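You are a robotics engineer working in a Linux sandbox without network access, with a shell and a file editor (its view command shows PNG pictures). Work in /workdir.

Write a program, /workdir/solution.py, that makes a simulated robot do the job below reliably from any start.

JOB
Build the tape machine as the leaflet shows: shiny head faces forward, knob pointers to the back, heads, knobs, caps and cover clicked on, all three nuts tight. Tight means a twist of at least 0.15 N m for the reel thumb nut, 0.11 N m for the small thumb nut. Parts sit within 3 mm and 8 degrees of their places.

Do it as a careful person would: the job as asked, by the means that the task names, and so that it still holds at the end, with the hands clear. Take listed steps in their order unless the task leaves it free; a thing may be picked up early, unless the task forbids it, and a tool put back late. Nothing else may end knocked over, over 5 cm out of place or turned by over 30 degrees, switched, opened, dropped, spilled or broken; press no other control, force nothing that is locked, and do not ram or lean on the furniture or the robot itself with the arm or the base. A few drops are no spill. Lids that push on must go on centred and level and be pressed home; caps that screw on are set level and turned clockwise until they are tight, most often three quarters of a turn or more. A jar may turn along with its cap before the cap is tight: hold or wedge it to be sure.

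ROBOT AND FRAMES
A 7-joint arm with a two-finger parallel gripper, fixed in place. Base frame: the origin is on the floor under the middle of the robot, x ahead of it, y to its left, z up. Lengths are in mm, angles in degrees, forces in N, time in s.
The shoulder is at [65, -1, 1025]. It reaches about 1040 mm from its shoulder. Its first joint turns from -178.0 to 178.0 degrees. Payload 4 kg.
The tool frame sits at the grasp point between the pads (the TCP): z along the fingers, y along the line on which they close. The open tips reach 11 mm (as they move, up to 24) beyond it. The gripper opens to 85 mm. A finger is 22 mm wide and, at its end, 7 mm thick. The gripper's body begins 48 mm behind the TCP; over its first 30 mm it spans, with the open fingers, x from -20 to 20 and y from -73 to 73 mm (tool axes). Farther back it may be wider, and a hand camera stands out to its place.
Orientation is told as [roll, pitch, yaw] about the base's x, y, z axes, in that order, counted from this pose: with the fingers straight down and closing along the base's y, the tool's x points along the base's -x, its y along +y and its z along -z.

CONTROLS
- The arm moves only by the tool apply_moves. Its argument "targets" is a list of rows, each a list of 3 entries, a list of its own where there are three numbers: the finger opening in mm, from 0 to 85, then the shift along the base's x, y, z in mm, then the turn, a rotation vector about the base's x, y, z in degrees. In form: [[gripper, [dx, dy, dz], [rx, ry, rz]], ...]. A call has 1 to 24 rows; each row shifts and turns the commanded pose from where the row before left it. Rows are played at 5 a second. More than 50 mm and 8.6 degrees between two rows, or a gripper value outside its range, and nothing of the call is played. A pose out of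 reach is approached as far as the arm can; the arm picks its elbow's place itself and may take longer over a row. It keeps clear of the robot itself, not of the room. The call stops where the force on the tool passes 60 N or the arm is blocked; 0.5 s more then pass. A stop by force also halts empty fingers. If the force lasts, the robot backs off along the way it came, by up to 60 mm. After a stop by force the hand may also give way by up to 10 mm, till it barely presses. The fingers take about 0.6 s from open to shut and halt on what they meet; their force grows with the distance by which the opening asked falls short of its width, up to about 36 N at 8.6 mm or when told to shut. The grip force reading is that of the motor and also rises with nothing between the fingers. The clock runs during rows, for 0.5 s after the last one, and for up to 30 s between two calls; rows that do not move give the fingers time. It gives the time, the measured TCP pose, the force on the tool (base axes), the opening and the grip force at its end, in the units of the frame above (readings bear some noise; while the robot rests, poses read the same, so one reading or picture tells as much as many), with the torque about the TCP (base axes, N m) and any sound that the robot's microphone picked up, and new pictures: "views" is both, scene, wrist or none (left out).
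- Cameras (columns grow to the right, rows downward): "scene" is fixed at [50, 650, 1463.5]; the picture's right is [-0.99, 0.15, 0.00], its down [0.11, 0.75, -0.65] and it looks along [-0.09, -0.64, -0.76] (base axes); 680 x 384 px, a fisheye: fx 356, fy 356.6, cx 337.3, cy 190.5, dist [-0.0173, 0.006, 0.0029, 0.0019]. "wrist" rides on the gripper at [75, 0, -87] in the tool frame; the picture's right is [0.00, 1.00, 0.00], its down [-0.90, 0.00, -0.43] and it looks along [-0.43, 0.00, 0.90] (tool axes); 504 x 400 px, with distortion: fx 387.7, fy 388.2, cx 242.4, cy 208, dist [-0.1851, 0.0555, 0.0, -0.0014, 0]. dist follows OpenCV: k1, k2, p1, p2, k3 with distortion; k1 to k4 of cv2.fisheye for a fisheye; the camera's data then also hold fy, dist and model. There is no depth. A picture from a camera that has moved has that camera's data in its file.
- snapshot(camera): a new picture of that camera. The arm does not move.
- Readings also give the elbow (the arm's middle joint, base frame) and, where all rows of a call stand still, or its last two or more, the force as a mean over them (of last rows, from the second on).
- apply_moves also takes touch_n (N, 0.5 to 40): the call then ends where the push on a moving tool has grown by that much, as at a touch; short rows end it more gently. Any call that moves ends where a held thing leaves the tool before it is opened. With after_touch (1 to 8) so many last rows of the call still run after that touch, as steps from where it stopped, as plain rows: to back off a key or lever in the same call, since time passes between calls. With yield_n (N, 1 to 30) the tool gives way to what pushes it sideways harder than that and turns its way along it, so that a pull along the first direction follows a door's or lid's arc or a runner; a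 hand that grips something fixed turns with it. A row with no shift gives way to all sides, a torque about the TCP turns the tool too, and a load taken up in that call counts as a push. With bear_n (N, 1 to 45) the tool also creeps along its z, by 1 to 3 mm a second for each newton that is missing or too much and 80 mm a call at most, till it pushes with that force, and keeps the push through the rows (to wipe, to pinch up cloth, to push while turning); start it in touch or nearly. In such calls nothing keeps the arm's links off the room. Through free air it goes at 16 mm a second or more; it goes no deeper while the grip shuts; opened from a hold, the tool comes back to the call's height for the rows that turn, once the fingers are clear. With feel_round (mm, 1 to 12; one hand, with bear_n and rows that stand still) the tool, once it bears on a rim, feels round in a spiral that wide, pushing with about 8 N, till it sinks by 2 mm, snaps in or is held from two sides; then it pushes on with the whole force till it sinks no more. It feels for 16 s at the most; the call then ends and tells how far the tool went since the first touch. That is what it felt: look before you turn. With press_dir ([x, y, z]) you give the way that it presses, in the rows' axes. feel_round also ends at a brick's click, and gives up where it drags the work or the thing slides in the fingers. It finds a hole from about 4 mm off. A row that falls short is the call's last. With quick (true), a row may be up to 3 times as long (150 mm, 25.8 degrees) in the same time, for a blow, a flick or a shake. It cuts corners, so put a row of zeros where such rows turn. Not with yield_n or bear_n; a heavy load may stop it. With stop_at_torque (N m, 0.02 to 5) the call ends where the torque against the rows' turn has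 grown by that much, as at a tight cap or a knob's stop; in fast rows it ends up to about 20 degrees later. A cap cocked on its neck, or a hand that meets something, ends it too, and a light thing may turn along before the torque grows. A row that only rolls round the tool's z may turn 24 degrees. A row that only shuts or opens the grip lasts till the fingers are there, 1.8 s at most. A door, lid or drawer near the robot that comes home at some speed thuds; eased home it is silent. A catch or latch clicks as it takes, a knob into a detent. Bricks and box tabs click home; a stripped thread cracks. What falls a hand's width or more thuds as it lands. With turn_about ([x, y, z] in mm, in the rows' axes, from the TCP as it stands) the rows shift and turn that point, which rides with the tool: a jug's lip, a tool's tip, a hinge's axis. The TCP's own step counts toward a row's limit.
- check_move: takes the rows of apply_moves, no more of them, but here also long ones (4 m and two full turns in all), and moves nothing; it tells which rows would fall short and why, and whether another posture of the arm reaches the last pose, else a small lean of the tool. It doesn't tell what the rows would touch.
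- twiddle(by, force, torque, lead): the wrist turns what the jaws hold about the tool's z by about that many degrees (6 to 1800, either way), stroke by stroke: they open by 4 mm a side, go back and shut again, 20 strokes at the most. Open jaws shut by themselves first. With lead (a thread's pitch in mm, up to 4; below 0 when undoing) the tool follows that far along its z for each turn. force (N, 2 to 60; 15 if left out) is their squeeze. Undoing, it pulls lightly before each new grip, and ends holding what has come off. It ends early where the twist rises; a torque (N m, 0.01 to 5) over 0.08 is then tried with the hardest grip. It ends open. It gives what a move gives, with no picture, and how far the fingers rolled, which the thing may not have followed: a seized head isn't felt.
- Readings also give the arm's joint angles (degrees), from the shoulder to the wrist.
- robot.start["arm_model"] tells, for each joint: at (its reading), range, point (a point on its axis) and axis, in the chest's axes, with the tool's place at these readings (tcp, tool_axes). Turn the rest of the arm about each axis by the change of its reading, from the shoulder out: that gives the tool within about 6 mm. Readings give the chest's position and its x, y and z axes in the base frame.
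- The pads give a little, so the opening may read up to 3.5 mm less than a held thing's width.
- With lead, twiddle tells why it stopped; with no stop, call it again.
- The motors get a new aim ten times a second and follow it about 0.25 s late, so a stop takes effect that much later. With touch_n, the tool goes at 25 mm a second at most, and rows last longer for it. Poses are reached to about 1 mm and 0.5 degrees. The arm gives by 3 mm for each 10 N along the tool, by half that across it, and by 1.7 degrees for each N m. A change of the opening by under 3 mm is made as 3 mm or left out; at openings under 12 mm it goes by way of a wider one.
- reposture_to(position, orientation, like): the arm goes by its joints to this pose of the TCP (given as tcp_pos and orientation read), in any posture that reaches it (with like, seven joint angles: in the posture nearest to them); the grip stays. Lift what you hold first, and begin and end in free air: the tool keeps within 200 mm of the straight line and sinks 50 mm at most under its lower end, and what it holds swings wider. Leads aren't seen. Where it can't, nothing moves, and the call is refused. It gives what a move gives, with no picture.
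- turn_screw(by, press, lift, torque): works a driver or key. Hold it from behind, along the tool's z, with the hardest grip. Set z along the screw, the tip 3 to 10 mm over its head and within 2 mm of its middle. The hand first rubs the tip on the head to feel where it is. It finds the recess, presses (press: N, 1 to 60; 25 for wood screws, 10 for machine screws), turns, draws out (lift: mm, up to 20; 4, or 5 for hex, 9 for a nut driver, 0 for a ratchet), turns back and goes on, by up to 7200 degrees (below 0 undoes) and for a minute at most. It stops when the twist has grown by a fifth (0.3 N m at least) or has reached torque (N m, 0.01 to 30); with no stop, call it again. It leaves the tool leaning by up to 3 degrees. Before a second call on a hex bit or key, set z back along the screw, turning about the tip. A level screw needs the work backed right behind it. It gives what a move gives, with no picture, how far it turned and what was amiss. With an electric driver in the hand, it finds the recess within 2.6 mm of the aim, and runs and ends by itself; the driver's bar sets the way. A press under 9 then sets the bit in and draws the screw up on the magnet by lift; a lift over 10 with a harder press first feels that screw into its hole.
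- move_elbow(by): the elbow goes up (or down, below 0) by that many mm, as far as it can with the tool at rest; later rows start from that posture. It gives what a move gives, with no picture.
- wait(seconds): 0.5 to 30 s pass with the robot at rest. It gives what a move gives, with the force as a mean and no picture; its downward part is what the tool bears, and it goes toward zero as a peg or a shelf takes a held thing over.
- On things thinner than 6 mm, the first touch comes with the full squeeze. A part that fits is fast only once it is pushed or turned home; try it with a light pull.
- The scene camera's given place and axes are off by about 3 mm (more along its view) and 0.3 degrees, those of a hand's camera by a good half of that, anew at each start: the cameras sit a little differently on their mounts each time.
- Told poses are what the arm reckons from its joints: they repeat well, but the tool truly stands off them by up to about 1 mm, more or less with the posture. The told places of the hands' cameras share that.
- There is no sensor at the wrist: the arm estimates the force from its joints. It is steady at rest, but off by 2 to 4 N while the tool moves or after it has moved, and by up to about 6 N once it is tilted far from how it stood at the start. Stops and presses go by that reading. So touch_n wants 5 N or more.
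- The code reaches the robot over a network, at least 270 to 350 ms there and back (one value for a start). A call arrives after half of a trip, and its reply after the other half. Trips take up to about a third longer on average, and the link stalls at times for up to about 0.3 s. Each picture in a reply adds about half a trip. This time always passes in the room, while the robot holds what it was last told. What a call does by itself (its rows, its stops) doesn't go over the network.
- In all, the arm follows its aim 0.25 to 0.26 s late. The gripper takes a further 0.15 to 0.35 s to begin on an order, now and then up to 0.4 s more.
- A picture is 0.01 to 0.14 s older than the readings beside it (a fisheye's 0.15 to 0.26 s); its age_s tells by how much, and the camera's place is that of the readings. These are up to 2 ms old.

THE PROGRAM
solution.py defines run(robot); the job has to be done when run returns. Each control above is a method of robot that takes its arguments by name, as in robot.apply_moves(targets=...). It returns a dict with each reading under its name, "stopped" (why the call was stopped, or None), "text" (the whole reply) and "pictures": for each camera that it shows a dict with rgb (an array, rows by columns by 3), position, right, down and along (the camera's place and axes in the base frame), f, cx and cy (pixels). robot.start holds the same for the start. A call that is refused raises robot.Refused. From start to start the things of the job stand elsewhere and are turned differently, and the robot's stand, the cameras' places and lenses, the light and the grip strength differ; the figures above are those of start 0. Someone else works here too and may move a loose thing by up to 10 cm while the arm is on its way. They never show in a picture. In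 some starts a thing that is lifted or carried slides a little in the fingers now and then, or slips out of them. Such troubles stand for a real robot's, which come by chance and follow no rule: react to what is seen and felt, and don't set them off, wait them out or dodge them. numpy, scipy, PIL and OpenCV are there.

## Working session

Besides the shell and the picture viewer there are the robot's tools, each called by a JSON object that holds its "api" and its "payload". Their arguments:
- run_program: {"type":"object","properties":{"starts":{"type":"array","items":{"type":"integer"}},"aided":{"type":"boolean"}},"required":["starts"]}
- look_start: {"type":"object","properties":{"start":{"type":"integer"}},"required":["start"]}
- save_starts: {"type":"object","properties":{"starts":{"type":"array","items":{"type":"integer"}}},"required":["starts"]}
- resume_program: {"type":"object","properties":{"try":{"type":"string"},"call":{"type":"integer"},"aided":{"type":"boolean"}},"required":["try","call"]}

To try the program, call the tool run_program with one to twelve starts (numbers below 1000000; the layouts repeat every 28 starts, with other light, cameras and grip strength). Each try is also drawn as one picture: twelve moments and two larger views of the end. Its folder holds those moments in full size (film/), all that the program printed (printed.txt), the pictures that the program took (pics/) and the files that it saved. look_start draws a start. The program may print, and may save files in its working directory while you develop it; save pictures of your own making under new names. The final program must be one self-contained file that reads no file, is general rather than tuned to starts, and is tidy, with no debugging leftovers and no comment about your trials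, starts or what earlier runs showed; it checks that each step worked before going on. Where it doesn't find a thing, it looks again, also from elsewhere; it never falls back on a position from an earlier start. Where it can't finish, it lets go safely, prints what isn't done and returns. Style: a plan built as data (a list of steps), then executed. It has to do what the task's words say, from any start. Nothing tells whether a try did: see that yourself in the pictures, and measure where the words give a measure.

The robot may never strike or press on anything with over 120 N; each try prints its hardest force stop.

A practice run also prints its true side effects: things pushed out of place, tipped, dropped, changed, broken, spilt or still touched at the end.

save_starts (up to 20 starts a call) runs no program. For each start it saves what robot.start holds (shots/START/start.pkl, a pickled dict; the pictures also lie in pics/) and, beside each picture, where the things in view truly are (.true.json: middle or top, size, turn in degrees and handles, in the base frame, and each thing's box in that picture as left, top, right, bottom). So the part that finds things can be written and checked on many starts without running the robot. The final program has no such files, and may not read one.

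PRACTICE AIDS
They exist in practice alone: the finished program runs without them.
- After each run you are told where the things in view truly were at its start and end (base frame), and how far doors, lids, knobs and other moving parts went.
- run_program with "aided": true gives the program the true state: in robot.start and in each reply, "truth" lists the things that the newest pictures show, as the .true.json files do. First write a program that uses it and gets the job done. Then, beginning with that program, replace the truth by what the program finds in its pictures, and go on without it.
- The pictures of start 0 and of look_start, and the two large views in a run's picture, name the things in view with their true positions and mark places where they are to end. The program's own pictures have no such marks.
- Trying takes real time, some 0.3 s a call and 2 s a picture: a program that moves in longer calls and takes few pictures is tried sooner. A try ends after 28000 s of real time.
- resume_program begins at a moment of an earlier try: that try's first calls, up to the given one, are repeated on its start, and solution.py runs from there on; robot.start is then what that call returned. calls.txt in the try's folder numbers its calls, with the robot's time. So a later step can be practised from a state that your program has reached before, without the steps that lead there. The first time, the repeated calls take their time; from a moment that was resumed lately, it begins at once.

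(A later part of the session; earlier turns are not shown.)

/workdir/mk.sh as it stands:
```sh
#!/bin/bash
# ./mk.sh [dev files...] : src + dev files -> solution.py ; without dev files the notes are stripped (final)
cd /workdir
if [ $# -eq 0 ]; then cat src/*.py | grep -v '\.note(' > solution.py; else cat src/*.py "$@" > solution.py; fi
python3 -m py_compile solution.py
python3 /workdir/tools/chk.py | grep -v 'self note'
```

```bash
cd /workdir; cat src/75_grips.py src/80_handle.py
```

```text
# ---------------------------------------------------------------- ways to hold a part

@dataclass
class Grip:
    hand: np.ndarray     # the hand's pose in the part's frame
    width: float
    skew: float = 0.0    # how far the closing fingers turn the part

    @property
    def opening(self):
        return self.width * (1 + 0.8 * abs(np.sin(np.radians(self.skew)))) + PLAY

    def on(self, part):
        return part.frame @ pose(y=part.kind.middle, yaw=self.skew) @ pose(y=-part.kind.middle) @ self.hand


@dataclass
class Shove:
    """A way to shift a part with shut fingertips."""
    hand: np.ndarray     # where the hand begins
    way: np.ndarray
    on_top: bool         # whether the tips bear on the part and drag it, rather than stand behind it


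@cache
def standing_grips(kind):
    """Three lists of grips on a part that stands: straight from above, leaned, and any that will do."""
    def grips(step, leans, rolls=(0,), skews=(0,), shifts=(0,)):
        return [Grip(pose(x=shift) @ kind.hold(turn, lean, roll), kind.width(turn), skew)
                for turn in kind.flats or range(0, 360, step)
                for lean, roll, skew, shift in grid(leans, rolls, skews, shifts)]

    leans = span(48, 6)
    odd = {"shifts": span(56, 28)} if kind.symmetry == 180 else {"skews": span(24, 12)} if kind.flats else {}
    rolls = [roll for roll in span(12, 6) if not roll or (kind.width() + 11) * abs(roll) / 57 < kind.wall - 5]
    return grips(10, [0]), grips(15, leans), grips(30, leans, rolls, **odd)


def tipped_grips(part, floor):
    """The grips on a part that has tipped: across its axis or by its ends, with the hand leaned any way."""
    kind, up = part.kind, part.frame[2, :3]
    across = np.degrees(np.arctan2(up[1], up[0])) + np.array([0, 20, -20, 180, 200, 160])
    turns = kind.flats or (across if abs(up[2]) < 0.97 else range(0, 360, 20))
    lines = [(pose(yaw=turn)[:3, 1], kind.width(turn)) for turn in turns]
    lines += [(np.array([0, 0, way]), kind.height) for way in (-1, 1)]
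    grips = []
    for line, width in lines:
        if abs(line @ up) > 0.6:
            continue
        back = up - (up @ line) * line
        back /= length(back)
        aim = np.eye(4)
        aim[:3, :3] = np.c_[np.cross(line, back), line, back]
        aim[:3, 3] = kind.centre + (0, 0, 0.22 * kind.height * (1 - abs(line[2])) * (1 if up[2] > -0.5 else -1))
        for lean in span(60, 10):
            for depth in (9, 6, 4, 2.5):
                hand = aim @ pose(pitch=lean) @ pose(-7 * np.sin(np.radians(lean)), 0, tip_depth(width) - depth)
                if carry(part.frame @ hand, corners_of(finger_boxes(width)))[:, 2].min() > floor + 1.5:
                    grips.append(Grip(hand, width))
                    break
    return grips


def poses_behind(part, heading, floor):
    """The poses in which the shut fingertips stand behind a part, each with how far they are off its line."""
    line = pose(*part.centre[:2], floor + 3, heading)
    points = carry(inverse(line), part.points())
    for lean, turn in grid((0, -6, 6, -15, 15, -30, 30), range(0, 360, 90)):
        hand = pose(roll=lean) @ pose(z=tip_depth(0), yaw=turn)
        corners = carry(hand, corners_of(finger_boxes(0)))
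        lowest = corners[:, 2].min()
        front = corners[corners[:, 2] - lowest < points[:, 2].max(), 0].max()
        for aside in span(12 if turn % 180 else 4, 4):
            yield line @ pose(points[:, 0].min() - front - 3, aside, -lowest) @ hand, abs(aside)


def poses_on_top(part):
    """The poses in which they bear on it, each with how far off its middle; leaned, they do so with an edge."""
    top = max(part.points()[:, 2].max(), part.centre[2] + part.kind.height / 2 * part.frame[2, 2])
    tilts = np.vstack([grid(span(60, 15), [0]), grid([0], [-45, -30, -15, 15, 30, 45])])
    return [(pose(*part.centre[:2], top, yaw) @ pose(off * np.sign(lean), -off * np.sign(roll), pitch=lean, roll=roll)
             @ pose(-11 * np.sign(lean), 7.5 * np.sign(roll), tip_depth(0)), off)
            for yaw, off in grid(range(0, 360, 15), (0, 3, 6)) for lean, roll in tilts]


def unrest(kind, tilt):
    """How ill a part ends that is let go at a tilt: below 90 it stands up, and it is better lying than upside down."""
    tipping = np.degrees(np.arctan2(min(kind.size[:2]), kind.height))
    tilt = min(tilt, 180 - tilt) if kind.either_way else tilt
    return tilt if tilt < tipping - (22 if tipping < 65 else 3) else 90 + abs(tilt - 90)


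def ways_to_rest(kind, held):
    """The hand's tilts at which it may set down a part that it holds so, each with its unrest, the best first."""
    tilts = [pose(pitch=lean) for lean in np.arange(-40, 66, 5)]
    if tilt_of(held) < 50:
        tilt = inverse(held)
        tilts.insert(0, inverse(upright(tilt)) @ tilt)
    return sorted(((unrest(kind, tilt_of(tilt @ held)), tilt) for tilt in tilts), key=lambda way: way[0])


# ---------------------------------------------------------------- taking up and setting down

class Handler(Scout):
    """Gets a part into the fingers, whatever the way it lies."""

    @property
    def grip(self):
        return Grip(inverse(self.arm.load.frame), self.arm.width)

    def seating(self, step, grip, room):
        """Of the turns in which a part fits its seat, the easiest for a grip: its unease, and that turn."""
        seat = self.bench.seat(step)
        return min((room.unease(seat @ pose(yaw=turn) @ grip.hand, grip.opening), turn)
                   for turn in range(0, 360, step.kind.symmetry or 10))

    def choose_grip(self, part, step):
        """The best grip on a part, or None, and whether that grip will also do to mount it."""
        bench, kind, room = self.bench, part.kind, Room(self.bench, part)

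        def taking(grip):
            hand = grip.on(part)
            return (room.unease(hand, grip.opening) + abs(grip.skew) / 12
                    + 4 * bench.hides(place_of(part.frame), carry(hand, CAMERA))
                    + abs(wrap(yaw_of(hand) - yaw_of(self.arm.hand))) / 300)

        def mounting(grip):
            return taking(grip) + (self.seating(step, grip, room)[0] if kind.symmetry else 0)

        def righting(grip):
            cost = taking(grip)
            return cost if cost == np.inf else cost + ways_to_rest(kind, inverse(grip.hand))[0][0] / 3

        straight, *others = standing_grips(kind)
        if tilt_of(part.frame) < UPRIGHT:
            choices = [(straight, mounting)] + [(grips, taking) for grips in (straight, *others)]
        elif kind.hub:
            choices = [(straight + others[0], righting)]
        else:
            choices = [(tipped_grips(part, bench.floor(part.centre)), righting)]
        for grips, cost in choices:
            costs = [cost(grip) for grip in grips]
            if min(costs, default=np.inf) < np.inf:
                return grips[np.argmin(costs)], cost is mounting
        return None, False

    def choose_shove(self, part):
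        """A shove that takes a part to where it can be gripped: from behind if there is room, or else from on top."""
        bench, kind, room = self.bench, part.kind, Room(self.bench, part)
        others, floor = KDTree(room.points), bench.floor(part.centre)
        least = min(8, others.query(part.points())[0].min() - 2)
        headings = yaw_of(bench.deck) + np.arange(0, 360, 15)
        if tilt_of(part.frame) < UPRIGHT or kind.hub:
            grips = sum(standing_grips(kind)[:2], [])[::1 if kind.flats else 7]
        else:
            grips = tipped_grips(part, floor)

        def easiest(poses):
            return sorted(((room.unease(hand, 0) + 1.5 * off, hand) for hand, off in poses), key=lambda each: each[0])

        def along(heading, hands, on_top):
            """The shortest shove on a heading that frees the part, with its cost, as a list; empty if none does."""
            ahead, hands = pose(yaw=heading)[:3, 0], [(cost, hand) for cost, hand in hands[:12] if cost < np.inf]
            for far in range(15, 340, 15):
                moved, way = Part(kind, pose(*far * ahead) @ part.frame), (far + 5) * ahead
                hands = [(cost, hand) for cost, hand in hands if room.unease(pose(*way) @ hand, 0) < np.inf]
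                beyond = moved.points() + 10 * ahead
                borne = bench.over_deck(beyond).all() if floor == DECK_Z else bench.bears(beyond)
                if not (hands and borne and others.query(moved.points())[0].min() >= least):
                    break
                if any(room.unease(grip.on(moved), grip.opening + 8) < 5 for grip in grips):
                    return [(hands[0][0] + far / 15, Shove(hands[0][1], way, on_top))]
            return []

        shoves = sum((along(heading, easiest(poses_behind(part, heading, floor)), False) for heading in headings), [])
        if not shoves:
            hands = easiest(poses_on_top(part))
            shoves = sum((along(heading, hands, True) for heading in headings), [])
        if not shoves:
            raise DeadEnd(f"there is no room to grip the {kind.name}")
        return min(shoves, key=lambda each: each[0])[1]

    def shove(self, part, shove):
        arm, back = self.arm, -4 * shove.way / length(shove.way)
        arm.set_fingers(0)
        self.lower(shove.hand)
        if shove.on_top:
            arm.bear(8, press_dir=[0, 0, -1])
            arm.move(pose(*shove.way) @ arm.hand, step=5, bear_n=8, press_dir=[0, 0, -1])
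        else:
            arm.move(pose(*shove.way) @ shove.hand, step=5, touch_n=10)
        self.note('shoved', shove.on_top, shove.way, place_of(arm.hand) - place_of(shove.hand), part.centre)
        part.frame = pose(*shove.way + back) @ part.frame
        arm.move(backed(pose(*back) @ arm.hand, 45))

    def bar(self, hand):
        """Keeps the fingers from where they would be in a grip that has failed, so that the next try differs."""
        width = self.arm.opening
        self.bench.snags.append(carry(hand, grid([0], [-width / 2 - 4, width / 2 + 4], [2 - tip_depth(width)])))

    def lower(self, hand):
        """Lowers the fingers round a part or beside it."""
        arm = self.arm
        arm.move(backed(hand, 45))
        arm.move(backed(hand, 3), step=10, touch_n=10)
        if arm.reply["stopped"]:
            self.bar(hand)
            raise Trouble("something is in the way of the fingers")
        arm.move(hand, look=True)

    def close_on(self, part, grip):
        arm = self.arm
        arm.settle(grip.on(part), 0.8)
        arm.set_fingers(0, look=True)
        self.note('closed', arm.width, grip.width)
        self.bench.loose = [other for other in self.bench.loose if other is not part]
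        if not -4 < arm.width - grip.width < 3:
            self.mirages += [part.centre] * (arm.width < grip.width / 2)
            arm.left_at = part.centre
            arm.set_fingers(grip.opening)
            raise Trouble(f"the fingers did not close on the {part.kind.name}")
        # The fingers centre the part between them and square it, if it has flats.
        held = inverse(grip.hand)
        held[[0, 2], 3] = (inverse(arm.hand) @ part.frame)[[0, 2], 3]
        arm.load, arm.left_at = replace(part, frame=held, score=0.0), None

    def lift(self):
        arm = self.arm
        arm.clicked = False
        arm.move(raised(arm.hand, 60 if self.bench.over_deck(place_of(arm.carried)) else 36), step=13)
        if arm.reply["stopped"]:
            self.let_go()
            raise Trouble("the part is stuck")

    def let_go(self):
        self.arm.unload()
        self.arm.set_fingers(self.arm.width + PLAY)

    def check_load(self, fresh=False):
        """Measures in a picture how the load sits in the fingers; unless it is fresh, it must not have shifted."""
        arm, load = self.arm, self.arm.load
        view = arm.view() if not fresh else self.bench.top_in(arm.view())
        frame, edges = gauge(view, load.kind, arm.carried)
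        shift, turn = gap(frame, arm.carried), load.kind.misturn(frame, arm.carried)
        self.note('gauge', place_of(inverse(arm.hand) @ frame) - place_of(load.frame), turn, edges)
        if edges > max(0.2, 0.5 * load.score) and shift < (3 if fresh else 1.5) and turn < (25 if fresh else 6):
            load.frame, load.score = inverse(arm.hand) @ frame, edges
        elif not fresh:
            raise Trouble(f"the {load.kind.name} has shifted in the fingers")

    def take(self, part, grip, high):
        """Grips a part that stands on the bench and was seen in a view from high over it."""
        kind = part.kind
        self.lower(grip.on(part))
        low = self.bench.top_in(self.view())
        if low.shows(part.points()).mean() > 0.4:
            if kind in TWINS and not part.certain:
                (part.kind, part.frame), part.certain = which_twin(high, low, part.frame), True
            frame, edges = refit([low], part.kind, part.frame)
            self.note('low', part.kind.name, place_of(frame) - place_of(part.frame), edges)
            if edges < 0.12:
                part.certain = False
                raise Trouble(f"the {kind.name} is no longer there")
            part.frame = frame
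        if part.kind is not kind:
            raise Trouble(f"it is not the {kind.name}")
        self.close_on(part, grip)

    def resting_place(self, step):
        """A pose of the hand that sets its load on a free spot, best so that it can go straight on to its seat."""
        bench, load, grip, room = self.bench, self.arm.load, self.grip, Room(self.bench)
        kind, here = load.kind, place_of(self.arm.carried)
        fitting = [each for each in standing_grips(kind)[0]
                   if not kind.symmetry or self.seating(step, each, room)[0] < np.inf]
        spots = [sorted(bench.free_spots(kind.radius + margin), key=lambda spot: length(spot - here))[:600:15]
                 for margin in (55, 35, 20)]
        for ill, tilt in ways_to_rest(kind, load.frame):
            # A part that stays lying is laid crosswise, so that it can be gripped from either end.
            twists = sorted(span(150, 30) + 180, key=lambda twist: abs(twist - twist_of(self.arm.hand)) / 360
                            + (ill >= 90) * abs((pose(yaw=twist) @ tilt @ load.frame)[0, 2]))
            lowest = min(carry(tilt, load.points())[:, 2].min(),
                         carry(tilt, corners_of(finger_boxes(grip.width)))[:, 2].min() - 1)
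            offset = pose(*-carry(tilt, load.centre)[:2], -lowest) @ tilt
            for hand in (pose(*spot, bearing(spot) + twist) @ offset for spot in sum(spots, []) for twist in twists):
                frame = hand @ load.frame
                handy = (room.unease(frame @ each.hand, each.opening) < 0 for each in fitting)
                if room.unease(hand, grip.opening) < tilt_of(tilt) / 20 and (tilt_of(frame) > 2 or any(handy)):
                    return hand
        raise Trouble("there is no free spot on the bench")

    def put_down(self, step, sure=True):
        """Sets the load on the bench; unless it is sure how it sits in the fingers, it has to be traced again."""
        arm, bench, load = self.arm, self.bench, self.arm.load
        hand = self.resting_place(step)
        self.note('put down', place_of(hand), twist_of(hand), tilt_of(hand), tilt_of(hand @ load.frame))
        bench.observe(self.look(raised(hand, 55)))
        if Room(bench).clearance(hand, self.grip.opening, load) < 1.5:
            raise Trouble("the spot is no longer free")
        arm.move(raised(hand, 18))
        arm.touch_down(raised(hand, -4))
        frame, early = hand @ load.frame, arm.hand[2, 3] - hand[2, 3]
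        self.let_go()
        if sure and tilt_of(frame) < 2 and frame[2, 3] < BENCH_Z + 2 and early < 10:
            bench.loose.append(replace(load, frame=upright(frame), score=1.0))
            arm.left_at = None
        arm.move(raised(arm.hand, 45))

    def fetch(self, step):
        """Takes up a part for a step; one that stands awkwardly is first moved to a better place."""
        bench, arm = self.bench, self.arm
        part, looks = None, 0
        for _ in range(14):
            part = self.seek(step.kind, part)
            grip, straight = self.choose_grip(part, step)
            shove = None if grip else self.choose_shove(part)
            hand, arm.opening = (grip.on(part), grip.opening) if grip else (shove.hand, 40.0)
            hover = raised(hand, 50 + part.kind.radius)
            if (not looks or length(place_of(hover) - place_of(arm.hand)) > 25
                    or length(turn_between(hover, arm.hand)) > 25):
                view, looks = self.look(hover), looks + 1
                there = part.verify(bench.top_in(view))
                self.note('hover', part.kind.name, place_of(part.frame), there, part.score, straight, tilt_of(hand))
                if grip and not there:     # from where it is shoved, the chassis may well hide it
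                    bench.loose.remove(part)
                    self.bar(hand)
                    self.look_over(place_of(part.frame), 310)
                    looks = 0
                    continue
                if looks < 4:     # after that, the choice only wavers between grips that are as good as each other
                    bench.observe(view)
                    continue
            if grip:
                self.take(part, grip, view)
                if straight and (part.certain or part.kind not in TWINS):
                    self.check_load(fresh=True)
                    return self.lift()
                self.lift()
                self.put_down(step)
                if arm.left_at is not None:
                    raise Trouble(f"the {step.kind.name} may not stand where it was set down")
            else:
                self.shove(part, shove)
            looks = 0
        raise DeadEnd(f"the {step.kind.name} could not be taken up")
```

```bash
cd /workdir; cat src/85_build.py src/50_arm.py
```

```text
# ---------------------------------------------------------------- building

PATIENCE = 16    # for the troubles of one step


class Builder(Handler):
    def __init__(self, robot):
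        super().__init__(robot)
        self.regripped = False    # whether the part has had a second go on its post since it was brought

    def is_on_post(self, part, step):
        seat, kind = self.bench.seat(step), step.kind
        return (tilt_of(part.frame) < UPRIGHT and gap(part.frame, seat) < 2.5
                and part.frame[2, 3] - seat[2, 3] < kind.catch and kind.misturn(part.frame, seat) < 4)

    def retrieve(self, step):
        """Gets a part that has left the fingers to stand on the bench, or grips it on its post; True for that."""
        arm, bench = self.arm, self.bench
        part = self.trace(step.kind)
        if tilt_of(part.frame) < UPRIGHT and part.frame[2, 3] < BENCH_Z + 2.5:
            bench.loose.append(Part(step.kind, raised(part.frame, BENCH_Z - part.frame[2, 3]), close=True))
            arm.left_at = None
            return False
        grip, _ = self.choose_grip(part, step)
        shove = None if grip else self.choose_shove(part)
        hand, arm.opening = (grip.on(part), grip.opening) if grip else (shove.hand, 40.0)
        self.note('rescue', bool(grip), twist_of(hand), tilt_of(hand), self.is_on_post(part, step))
        self.go(backed(hand, 60))
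        if grip:
            self.lower(hand)
            self.close_on(part, grip)
            if self.is_on_post(part, step) and not self.regripped:
                self.regripped = True
                return True
            self.lift()
            self.put_down(step)
        else:
            self.shove(part, shove)
            arm.left_at = part.centre
        if arm.left_at is not None:
            raise Trouble(f"the {step.kind.name} does not stand on the bench")
        return False

    def bring(self, step):
        """Carries the load over its seat; gives the seat as it is seen from there."""
        self.regripped = False
        _, turn = self.seating(step, self.grip, Room(self.bench))
        seat = pose(*step.seat, turn)
        self.go(upright(raised(self.bench.deck @ seat @ self.grip.hand, step.rise + 40)), look=True)
        self.check_load()
        return self.sight_deck() @ seat

    def insert(self, step, seat):
        """Lowers the load on to its post, feeling for the hole where it catches."""
        arm, catch = self.arm, step.kind.catch

        def is_on(height):
            self.note('at', place_of(inverse(pose(*place_of(seat), yaw_of(arm.hand))) @ arm.carried), tilt_of(arm.hand))
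            return (arm.clicked or arm.carried[2, 3] - seat[2, 3] < height) and gap(arm.carried, seat) < 4

        for again in range(2):
            hand = upright(seat @ self.grip.hand)
            hand = pose(*(place_of(seat) - place_of(hand @ arm.load.frame))) @ hand
            arm.move(raised(hand, step.rise + 15))
            arm.move(raised(hand, step.rise + 5), step=4)
            for _ in range(3):
                arm.touch_down(raised(hand, -4), step=2.5)
                arm.bear(10)
                if is_on(catch - 1):
                    return
                arm.bear(12, feel_round=3)
                if is_on(catch):
                    return
                if gap(arm.carried, seat) > 3:
                    break
                hand = pose(*arm.hand[:2, 3], hand[2, 3], yaw_of(hand))
            arm.move(upright(raised(arm.hand, seat[2, 3] + step.rise + 20 - arm.carried[2, 3])), step=10, look=True)
            self.check_load()
        raise Trouble(f"the {step.kind.name} does not go on")

    def press(self, kind, seat, forces):
        """Presses on a part with shut fingertips, ever harder till it clicks; tells whether it then is home."""
        arm = self.arm
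        hand = pose(*carry(seat, (0, 0, kind.height)), yaw_of(arm.hand)) @ pose(z=tip_depth(0))
        arm.move(pose(*arm.hand[:2, 3], hand[2, 3] + 26, yaw_of(hand)))
        arm.set_fingers(0)
        arm.move(raised(hand, 26), raised(hand, 12))
        arm.touch_down(raised(hand, -4))
        self.note('touch', arm.hand[2, 3] - hand[2, 3])
        if arm.reply["stopped"] and arm.hand[2, 3] - hand[2, 3] < kind.catch:
            for force in forces:
                if not arm.clicked:
                    arm.push(force)
            arm.push(6)
        height = arm.hand[2, 3] - hand[2, 3]
        self.note('press', height, arm.clicked)
        arm.move(raised(arm.hand, 24))
        return abs(height) < 2.5

    def click_on(self, step, seat):
        arm, kind = self.arm, step.kind
        if kind.has_pointer and not (arm.clicked or self.regripped):
            self.check_load()
            arm.move(arm.carried @ pose(yaw=yaw_of(seat) - yaw_of(arm.carried)) @ self.grip.hand, rest=1)
        for force in (16,) if kind.has_pointer else (16, 24):    # a knob turns as the fingers slide on it
            if not arm.clicked:
                arm.push(force)
        self.note('in grip', arm.clicked, place_of(inverse(seat) @ arm.carried))
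        arm.push(2)
        self.let_go()
        if not (self.press(kind, seat, (24, 34, 45)) and arm.clicked):
            raise Trouble(f"the {kind.name} does not click home")

    def screw_on(self, step, seat):
        arm, kind = self.arm, step.kind
        arm.bear(4)
        arm.unload()
        arm.opening = kind.width() + PLAY
        for _ in range(5):
            arm.call("twiddle", by=1800, lead=1.0, torque=1.4 * kind.torque, force=20)
            if arm.reply["stopped"]:
                break
        tight = "twist" in str(arm.reply["stopped"])
        if not (self.press(kind, seat, ()) and tight):
            raise Trouble(f"the {kind.name} is not tight")

    def slide_on(self, step, seat):
        self.arm.bear(2, 6)
        self.let_go()

    def inspect(self, step, seat):
        arm, kind = self.arm, step.kind
        arm.opening = max(arm.opening, min(85.0, kind.size[1] + PLAY))
        arm.move(pose(*seat[:2, 3], seat[2, 3] + step.rise + kind.height + 50, yaw_of(arm.hand)), look=True)
        frame, edges = sharpen(self.view(), kind, seat)
        self.note('result', place_of(inverse(seat) @ frame), kind.misturn(frame, seat), edges)
        if edges < 0.3 or gap(frame, seat) > 2.5 or kind.misturn(frame, seat) > 5:
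            raise Trouble(f"the {kind.name} does not sit right")

    def mount(self, step):
        """Does a step from wherever an earlier attempt at it has left off."""
        if self.arm.load:
            self.put_down(step, sure=False)
        if self.arm.left_at is not None and self.retrieve(step):
            seat = self.sight_deck() @ pose(*step.seat, yaw_of(inverse(self.bench.deck) @ self.arm.carried))
        else:
            self.fetch(step)
            seat = self.bring(step)
            self.insert(step, seat)
        {"loose": self.slide_on, "click": self.click_on, "screw": self.screw_on}[step.kind.fit](step, seat)
        self.inspect(step, seat)
        self.arm.left_at = None
        self.bench.built.append(step)
        self.bench.snags.clear()

    def persist(self, action, *arguments):
        """Tries something till it works; when patience runs out, the last trouble is passed on."""
        spent = 0
        while True:
            try:
                if spent:
                    self.back_off()
                return action(*arguments)
            except Trouble as trouble:
                self.note('TROUBLE', trouble)
                spent += trouble.weight
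                if spent >= PATIENCE:
                    raise

    def withdraw(self, step):
        """Sets down what the hand may still hold, and raises it clear of the work."""
        arm = self.arm
        self.back_off()
        if arm.load:
            with suppress(Trouble):
                self.put_down(step)
        if arm.load:
            arm.touch_down(raised(arm.hand, BENCH_Z - 5 - arm.carried[2, 3]), step=4)
            self.let_go()
        self.back_off()
        arm.move(eased(raised(arm.hand, 60)))


def run(robot):
    builder = Builder(robot)
    step = PLAN[0]
    try:
        builder.persist(builder.take_stock)
        for step in PLAN:
            builder.note(step)
            builder.persist(builder.mount, step)
        print("The tape machine is built.")
    except Trouble as trouble:
        print(f"Stopped: {trouble}.")
        print("Not done:", "; ".join(str(each) for each in PLAN if each not in builder.bench.built))
    with suppress(Trouble):
        builder.persist(builder.withdraw, step)


# ---------------------------------------------------------------- the arm

SHOULDER = np.array([60.0, 0.0, 1025.0])
UPPER_ARM, FOREARM = 420.0, 314.0
PLAY = 8.0                            # how much wider than a part the fingers open
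NEAREST, FARTHEST = 262.0, 716.0      # how far the wrist may be from the shoulder
WRIST, CAMERA = (0.0, 0.0, 309.5), (-75.0, 0.0, 87.0)          # in the hand's frame, like these boxes:
BODY_BOXES = np.array([[(-38, -66, 62), (38, 66, 145)],        # gripper
                       [(-102, -26, 74), (-20, 26, 125)],      # hand camera
                       [(-85, -48, 135), (47, 48, 200)],       # flange
                       [(-47, -47, 200), (47, 47, 350)]], float)


class Trouble(Exception):
    """Something did not go as it should."""
    weight = 1     # how much patience it uses up


class DeadEnd(Trouble):
    """A whole search has turned up nothing."""
    weight = 3


def bearing(point):
    return np.degrees(np.arctan2(point[1] - SHOULDER[1], point[0] - SHOULDER[0]))


def distance_out(point):
    return length(point[:2] - SHOULDER[:2])


def around(radius, angle, z):
    return np.array([*(SHOULDER[:2] + radius * np.array([np.cos(np.radians(angle)), np.sin(np.radians(angle))])), z])


def stretch(hand):
    return length(carry(hand, WRIST) - SHOULDER)


def reachable(hand):
    return NEAREST <= stretch(hand) <= FARTHEST


def twist_of(hand):
    """The hand's turn against the arm; the last joint has its stops at 0 and 360."""
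    return (yaw_of(hand) - bearing(place_of(hand))) % 360


def wrist_allows(hand):
    """Whether the last three joints keep well within their ranges at a pose in reach, with the elbow up."""
    wrist, distance = carry(hand, WRIST), stretch(hand)
    slope = (np.arccos((wrist[2] - SHOULDER[2]) / distance)
             + np.arccos((FOREARM ** 2 + distance ** 2 - UPPER_ARM ** 2) / (2 * FOREARM * distance)))
    joints = inverse(pose(yaw=bearing(wrist), pitch=np.degrees(slope))) @ hand @ pose(roll=180)
    roll, turn = np.degrees(np.arctan2([joints[1, 2], joints[2, 1]], [joints[0, 2], -joints[2, 0]]))
    return abs(roll) < 100 and 8 < tilt_of(joints) < 113 and abs(turn) < 160


def eased(hand):
    """A pose in free air, leaned outward or inward as far as the arm needs to reach it."""
    outward = pose(*place_of(hand), bearing(place_of(hand)))
    way = -1 if stretch(hand) > FARTHEST else 1
    for lean in np.arange(0, 50, 0.5):
        leaned = outward @ pose(pitch=way * lean) @ inverse(outward) @ hand
        if reachable(leaned):
            break
    return leaned


def aimed(target, distance, twist, pitch):
    """The hand's pose, twisted and pitched so, from which its camera has a point in the middle of its picture."""
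    yaw = bearing(target) + twist
    sight = carry(pose(yaw=yaw, pitch=pitch), CAMERA + distance * np.array([0.43, 0, -0.903]))
    return eased(pose(*(target - sight), yaw, pitch))


def upright(frame):
    return pose(*place_of(frame), yaw_of(frame))


def backed(hand, distance):
    """A pose drawn back as nearly upward as it can be with the pads sliding along what lies between them."""
    way = (0, 0, 1) - hand[2, 1] * hand[:3, 1]
    return pose(*distance * way / length(way)) @ hand


class Arm:
    def __init__(self, robot):
        self.robot = robot
        self.reply = robot.start
        self.opening = min(85.0, self.width)
        self.lens = np.zeros(10)
        self.offsets = []        # how far the hand stood off its told place in each picture, going by the camera's
        self.clicked = False     # whether a catch has been heard to take since the last part was lifted
        self.load = None         # the part in the fingers, with its pose in the hand's frame
        self.left_at = None      # where a part left the fingers, till it has been seen again

    @property
    def told(self):
        return pose(*self.reply["tcp_pos"], *self.reply["orientation"][::-1])

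    @property
    def hand(self):
        return pose(*np.mean(self.offsets or [(0, 0)], 0)) @ self.told

    @property
    def width(self):
        return self.reply["gripper_width"]

    @property
    def carried(self):
        return self.hand @ self.load.frame

    def unload(self):
        self.left_at, self.load = place_of(self.carried), None

    def call(self, control, **arguments):
        before = self.width
        try:
            self.reply = getattr(self.robot, control)(**arguments)
        except self.robot.Refused as refusal:
            raise Trouble(f"the robot refused to move: {refusal}") from refusal
        heard = str(self.reply.get("heard"))
        if "snap" in heard or "pop" in heard:
            self.clicked = heard.rfind("snap") > heard.rfind("pop")
        if self.load and (self.width < before - 4 or "left the tool" in str(self.reply["stopped"])):
            self.unload()
            self.set_fingers(before + PLAY)
            raise Trouble("the part slipped out of the fingers")

    def rows(self, poses, step):
        rows, last = [], self.hand
        for target in poses:
            shift, turn = place_of(target) - place_of(last), turn_between(last, target)
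            count = int(max(length(shift) / step, length(turn) / 8.4)) + 1
            rows += [[float(self.opening), (shift / count).tolist(), (turn / count).tolist()]] * count
            last = target
        return rows

    def still(self, count):
        return [[float(self.opening), [0, 0, 0], [0, 0, 0]]] * count

    def move(self, *poses, step=48.0, rest=0, look=False, **options):
        """Goes straight through some poses; a stop ends the move."""
        rows = self.rows(poses, step) + self.still(rest + 2 * look)
        for first in range(0, len(rows), 24):
            views = "wrist" if look and first + 24 >= len(rows) else "none"
            self.call("apply_moves", targets=rows[first:first + 24], views=views, **options)
            if self.reply["stopped"]:
                break

    def touch_down(self, goal, step=2.0):
        """Goes slowly down towards a pose till the hand or its load touches something."""
        self.move(goal, step=step, touch_n=6)

    def view(self):
        if "wrist" not in (self.reply.get("pictures") or {}):
            self.reply = {**self.reply, "pictures": self.robot.snapshot(camera="wrist")["pictures"]}
        picture = self.reply["pictures"]["wrist"]
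        self.offsets.append((picture["position"] - carry(self.told, CAMERA))[:2])
        return View(picture, self.lens, self.hand, self.width)

    def set_fingers(self, opening, look=False):
        self.opening = float(np.clip(opening, 0, 85))
        self.call("apply_moves", targets=self.still(3), views="wrist" if look else "none")

    def bear(self, force, rows=4, **options):
        self.call("apply_moves", targets=self.still(rows), bear_n=force, **options)

    def push(self, force):
        """Bears straight down: the arm gives outward under a load, and a slant inward makes up for that."""
        point = place_of(self.hand)
        way = pose(yaw=bearing(point))[:3, :3] @ (-np.clip(distance_out(point) / 1500, 0.2, 0.36), 0, -1)
        self.bear(force, 6, press_dir=(way / length(way)).tolist())

    def settle(self, target, tolerance):
        for _ in range(3):
            if length(place_of(self.hand) - place_of(target)) < tolerance:
                break
            self.move(target, rest=1)

    def contorted(self):
        return abs(wrap(self.reply["joint angles"][0] - bearing(carry(self.hand, WRIST)))) > 50

    def unfold(self, height):
        """Brings the arm into its plain posture, the elbow up, in free air."""
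        x, y, z = place_of(self.hand)
        self.move(eased(pose(x, y, max(height, z), yaw_of(self.hand))))
        angle = np.clip(bearing((x, y)), -80, 80)
        self.call("reposture_to", position=around(400, angle, height).tolist(),
                  orientation=[0, 0, wrap(angle + 180)], like=[angle, 15, 0, 80, 0, 85, 0])

    def route(self, goal, height, inner=None):
        """The poses on a way to a goal: up to a height, round the arm's foot, and down."""
        def polar(hand, twist_near):
            roll, pitch, yaw = Rotation.from_matrix(hand[:3, :3]).as_euler("xyz", degrees=True)
            point = place_of(hand)
            twist = twist_near + wrap(yaw - bearing(point) - twist_near)
            return distance_out(point), bearing(point), point[2], twist, pitch, roll

        stations = np.repeat([polar(self.hand, self.reply["joint angles"][6] + 180), polar(goal, 180)], 3, axis=0)
        stations[1:-1, 2] = np.maximum(stations[1:-1, 2], height)
        for middle in stations[2:4]:
            middle[0] = min(middle[0], inner or np.inf)
            middle[4:] *= length(middle[4:]) < 35
        poses = []
        for a, b in zip(stations, stations[1:]):
            shift = b - a
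            far = length([shift[0], shift[2], np.radians(shift[1]) * max(a[0], b[0])])
            count = int(np.ceil(max(far / 46, length([shift[1] + shift[3], shift[4], shift[5]]) / 8) - 1e-3))
            for radius, angle, z, twist, pitch, roll in np.linspace(a, b, count + 1)[1:]:
                poses.append(eased(pose(*around(radius, angle, z), angle + twist, pitch, roll)))
        return poses[:-1] + [goal]
```

```bash
cd /workdir; cat dev/e12.py; cat tools/nt.sh tools/seg.sh; cat tools/ve.py tools/fin.py; ls runs | tail -20
```

```text
# ---- dev runner: start numbers >= 500000 drop parts on purpose
real_run=run
def run(robot):
    st=int(os.getcwd().split('start')[-1].split('_')[0]); rb=Rec(robot); rng=np.random.default_rng(st); me=[]
    def note(s,*a):
        if not me: me.append(s)
        if isinstance(a[0],Step):
            s.dropped=False
            if not s.bench.built: save_state(s,rb)
            pickle.dump((s.arm.lens,s.tone,s.bench,PLAN.index(a[0])),open(f'bench{rb.n}.pkl','wb')) if False else None
        if a[0]=='TROUBLE' and str(a[1])!='DROPPED' and 'not stand on' not in str(a[1]): print(len(s.bench.built),rb.n,str(a[1])[4:44],end='; ')
        if a[0]=='examined':
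            k=PLAN[len(s.bench.built)].kind; c=[t for t in s.arm.reply.get('truth') or [] if t['name']==k.name]
            if c: t=min(c,key=lambda t:length(np.array(t['centre'])-a[1])); a=(*a,'TRUE',(np.array(t['centre'])-a[1]).round(1),t.get('tilt'))
        rb.note(*[round(float(x),2) if isinstance(x,(float,np.floating)) else x for x in a])
    Builder.note=note
    if st>=500000:
        bring=Builder.bring
        def dropping(s,step):
            if s.dropped or rng.random()>(DROP if st<600000 else .3): return bring(s,step)
            s.dropped=True; A=s.arm; move=A.move
            if st>=600000:
                k=step.kind; D=s.bench.deck
                for _ in range(200):
                    side=rng.integers(4); r=min(k.size[:2])/2+rng.uniform(1.5,5); u=rng.uniform(-.9,.9)
                    c=[(162+r,112*u),(-162-r,112*u),(162*u,112+r),(162*u,-112-r)][side]
                    yaw=yaw_of(D)+(0 if side<2 else 90)+180*rng.integers(2)
                    h=pose(yaw=yaw,pitch=rng.choice([0,0,35,-35])*(k.radius<20)); p=carry(D,(*c,18))
                    h=pose(*(p-carry(h,A.load.centre)))@h
                    if Room(s.bench).unease(h,A.width+12)<0 and all(length(o.centre[:2]-p[:2])>o.kind.radius+k.radius+3 for o in s.bench.loose): break
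                else: return bring(s,step)
                s.go(raised(h,40)); A.move(h,rest=2); A.unload(); A.set_fingers(A.width+12); raise Trouble('DROPPED')
            def cut(*poses,**kw):
                del A.move
                rows=A.rows(poses,48.); k=int(rng.uniform(0.2,1)*len(rows)); w=min(85.,A.width+12)
                spin=rng.normal(0,3.,3)*(1,1,0)*(rng.random()<.6)
                rows=rows[:k]+[[w,r[1],np.clip(np.array(r[2])*.5+spin,-4.9,4.9).tolist()] for r in (rows+A.still(2))[k:k+2]]
                for f in range(0,len(rows),24): A.call('apply_moves',targets=rows[f:f+24],views='none')
                A.opening=w; A.unload(); raise Trouble('DROPPED')
            A.move=cut
            try: return bring(s,step)
            finally: A.__dict__.pop('move',None)
        Builder.bring=dropping
    real_run(rb)
    if me: me[0].arm.move(me[0].arm.hand,look=True)
    print('cpu',round(time.process_time()),'calls',rb.n)
DROP=.45
#!/bin/bash
# notes of a run, one line per step
grep '^##' /workdir/runs/$1/calls.log | sed 's/## //' | tr '\n' ';' | sed 's/step /\n/g; s/  */ /g; s/\[ /[/g; s/ \]/]/g' | grep -E "${2:-.}" | sed "s/ 0\.\]/]/g; s/ -0\.\]/]/g" | cut -c1-${3:-420}; echo
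#!/bin/bash
# seg.sh RUN from to : compact calls
awk -v a=$2 -v b=$3 '/^[0-9]/{n=$1} n>=a&&n<=b' /workdir/runs/$1/calls.log | sed 's/stopped in row [0-9]*: the force on the tool changed by as much.*/TOUCH/; s/d: \[0,0,0\],//; s/ mv / /; s/; the commanded pose.*//' | cut -c1-${4:-215}
exec(open('/workdir/tools/ld.py').read())
KK=dict(FR=FULL_REEL,ER=EMPTY_REEL,G=GUIDE_ROLLER,P=PLATTER,PR=PINCH_ROLLER,N=REEL_NUT,K=CAP,SK=SPEED_KNOB,LK=LEVEL_KNOB,E=ERASE_HEAD,R=RECORD_HEAD,PB=PLAY_HEAD,SN=SMALL_NUT,CV=COVER)
for l in open(sys.argv[1]):
    a=l.split('|'); st,_,x,y,w=a[0].split(); deck=pose(float(x),float(y),DECK_Z,float(w)); W=[]
    for e in a[1:]:
        k,*v=e.split(); v=np.array(v,float); k=KK[k]
        d=min((v[:3]-carry(deck@pose(*s.seat),k.centre) for s in PLAN if s.kind is k),key=length)
        W.append((length(d[:2]),abs(d[2]),k.misturn(pose(yaw=v[3]),deck) if len(v)>3 else 0))
    print(st,len(W),'parts; worst level/height/turn',np.max(W,0).round(1))
exec(open('/workdir/tools/ld.py').read())
import json
ims=[]
for d in sorted(glob.glob(f'/workdir/runs/{sys.argv[1]}_*')):
    J=sorted(glob.glob(d+'/pics/*_wrist.json'),key=lambda j:int(os.path.basename(j).split('_')[0])); seq=[]
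    for j in J:
        c=json.load(open(j)); a,dn,r=(np.array(c[k]) for k in('along','down','right'))
        x=0.43*a+0.903*dn
        seq.append((int(os.path.basename(j).split('_')[0]),round(np.degrees(np.arcsin(-x[2]))),round(c['position'][2])))
    print(d[-4:],len(J),'high/odd views:',[s for s in seq if s[0]>26 and (s[2]>1012 and abs(s[1])>2 or s[1] in(5,-8,-9,-7))])
    pick=[J[-1]]
    ims.append(cv2.imread(J[-1].replace('json','png')))
    cv2.putText(ims[-1],d[-4:],(10,25),0,.8,(0,255,255),2)
cv2.imwrite('/workdir/v/a.png',cv2.resize(mont(ims,4),None,fx=.85,fy=.85,interpolation=cv2.INTER_AREA))
026_start616024
026_start616026
027_start504048
027_start616001
027_start616004
027_start616032
027_start616033
027_start616035
027_start616038
027_start616041
027_start616044
027_start616060
028_start504048
028_start504053
028_start504056
028_start616035
028_start616038
028_start616047
028_start616050
028_start616059
```

```bash
cd /workdir; ./mk.sh dev/rec.py dev/e12.py
```

```text
NO ATTR A __dict__ 2131
```

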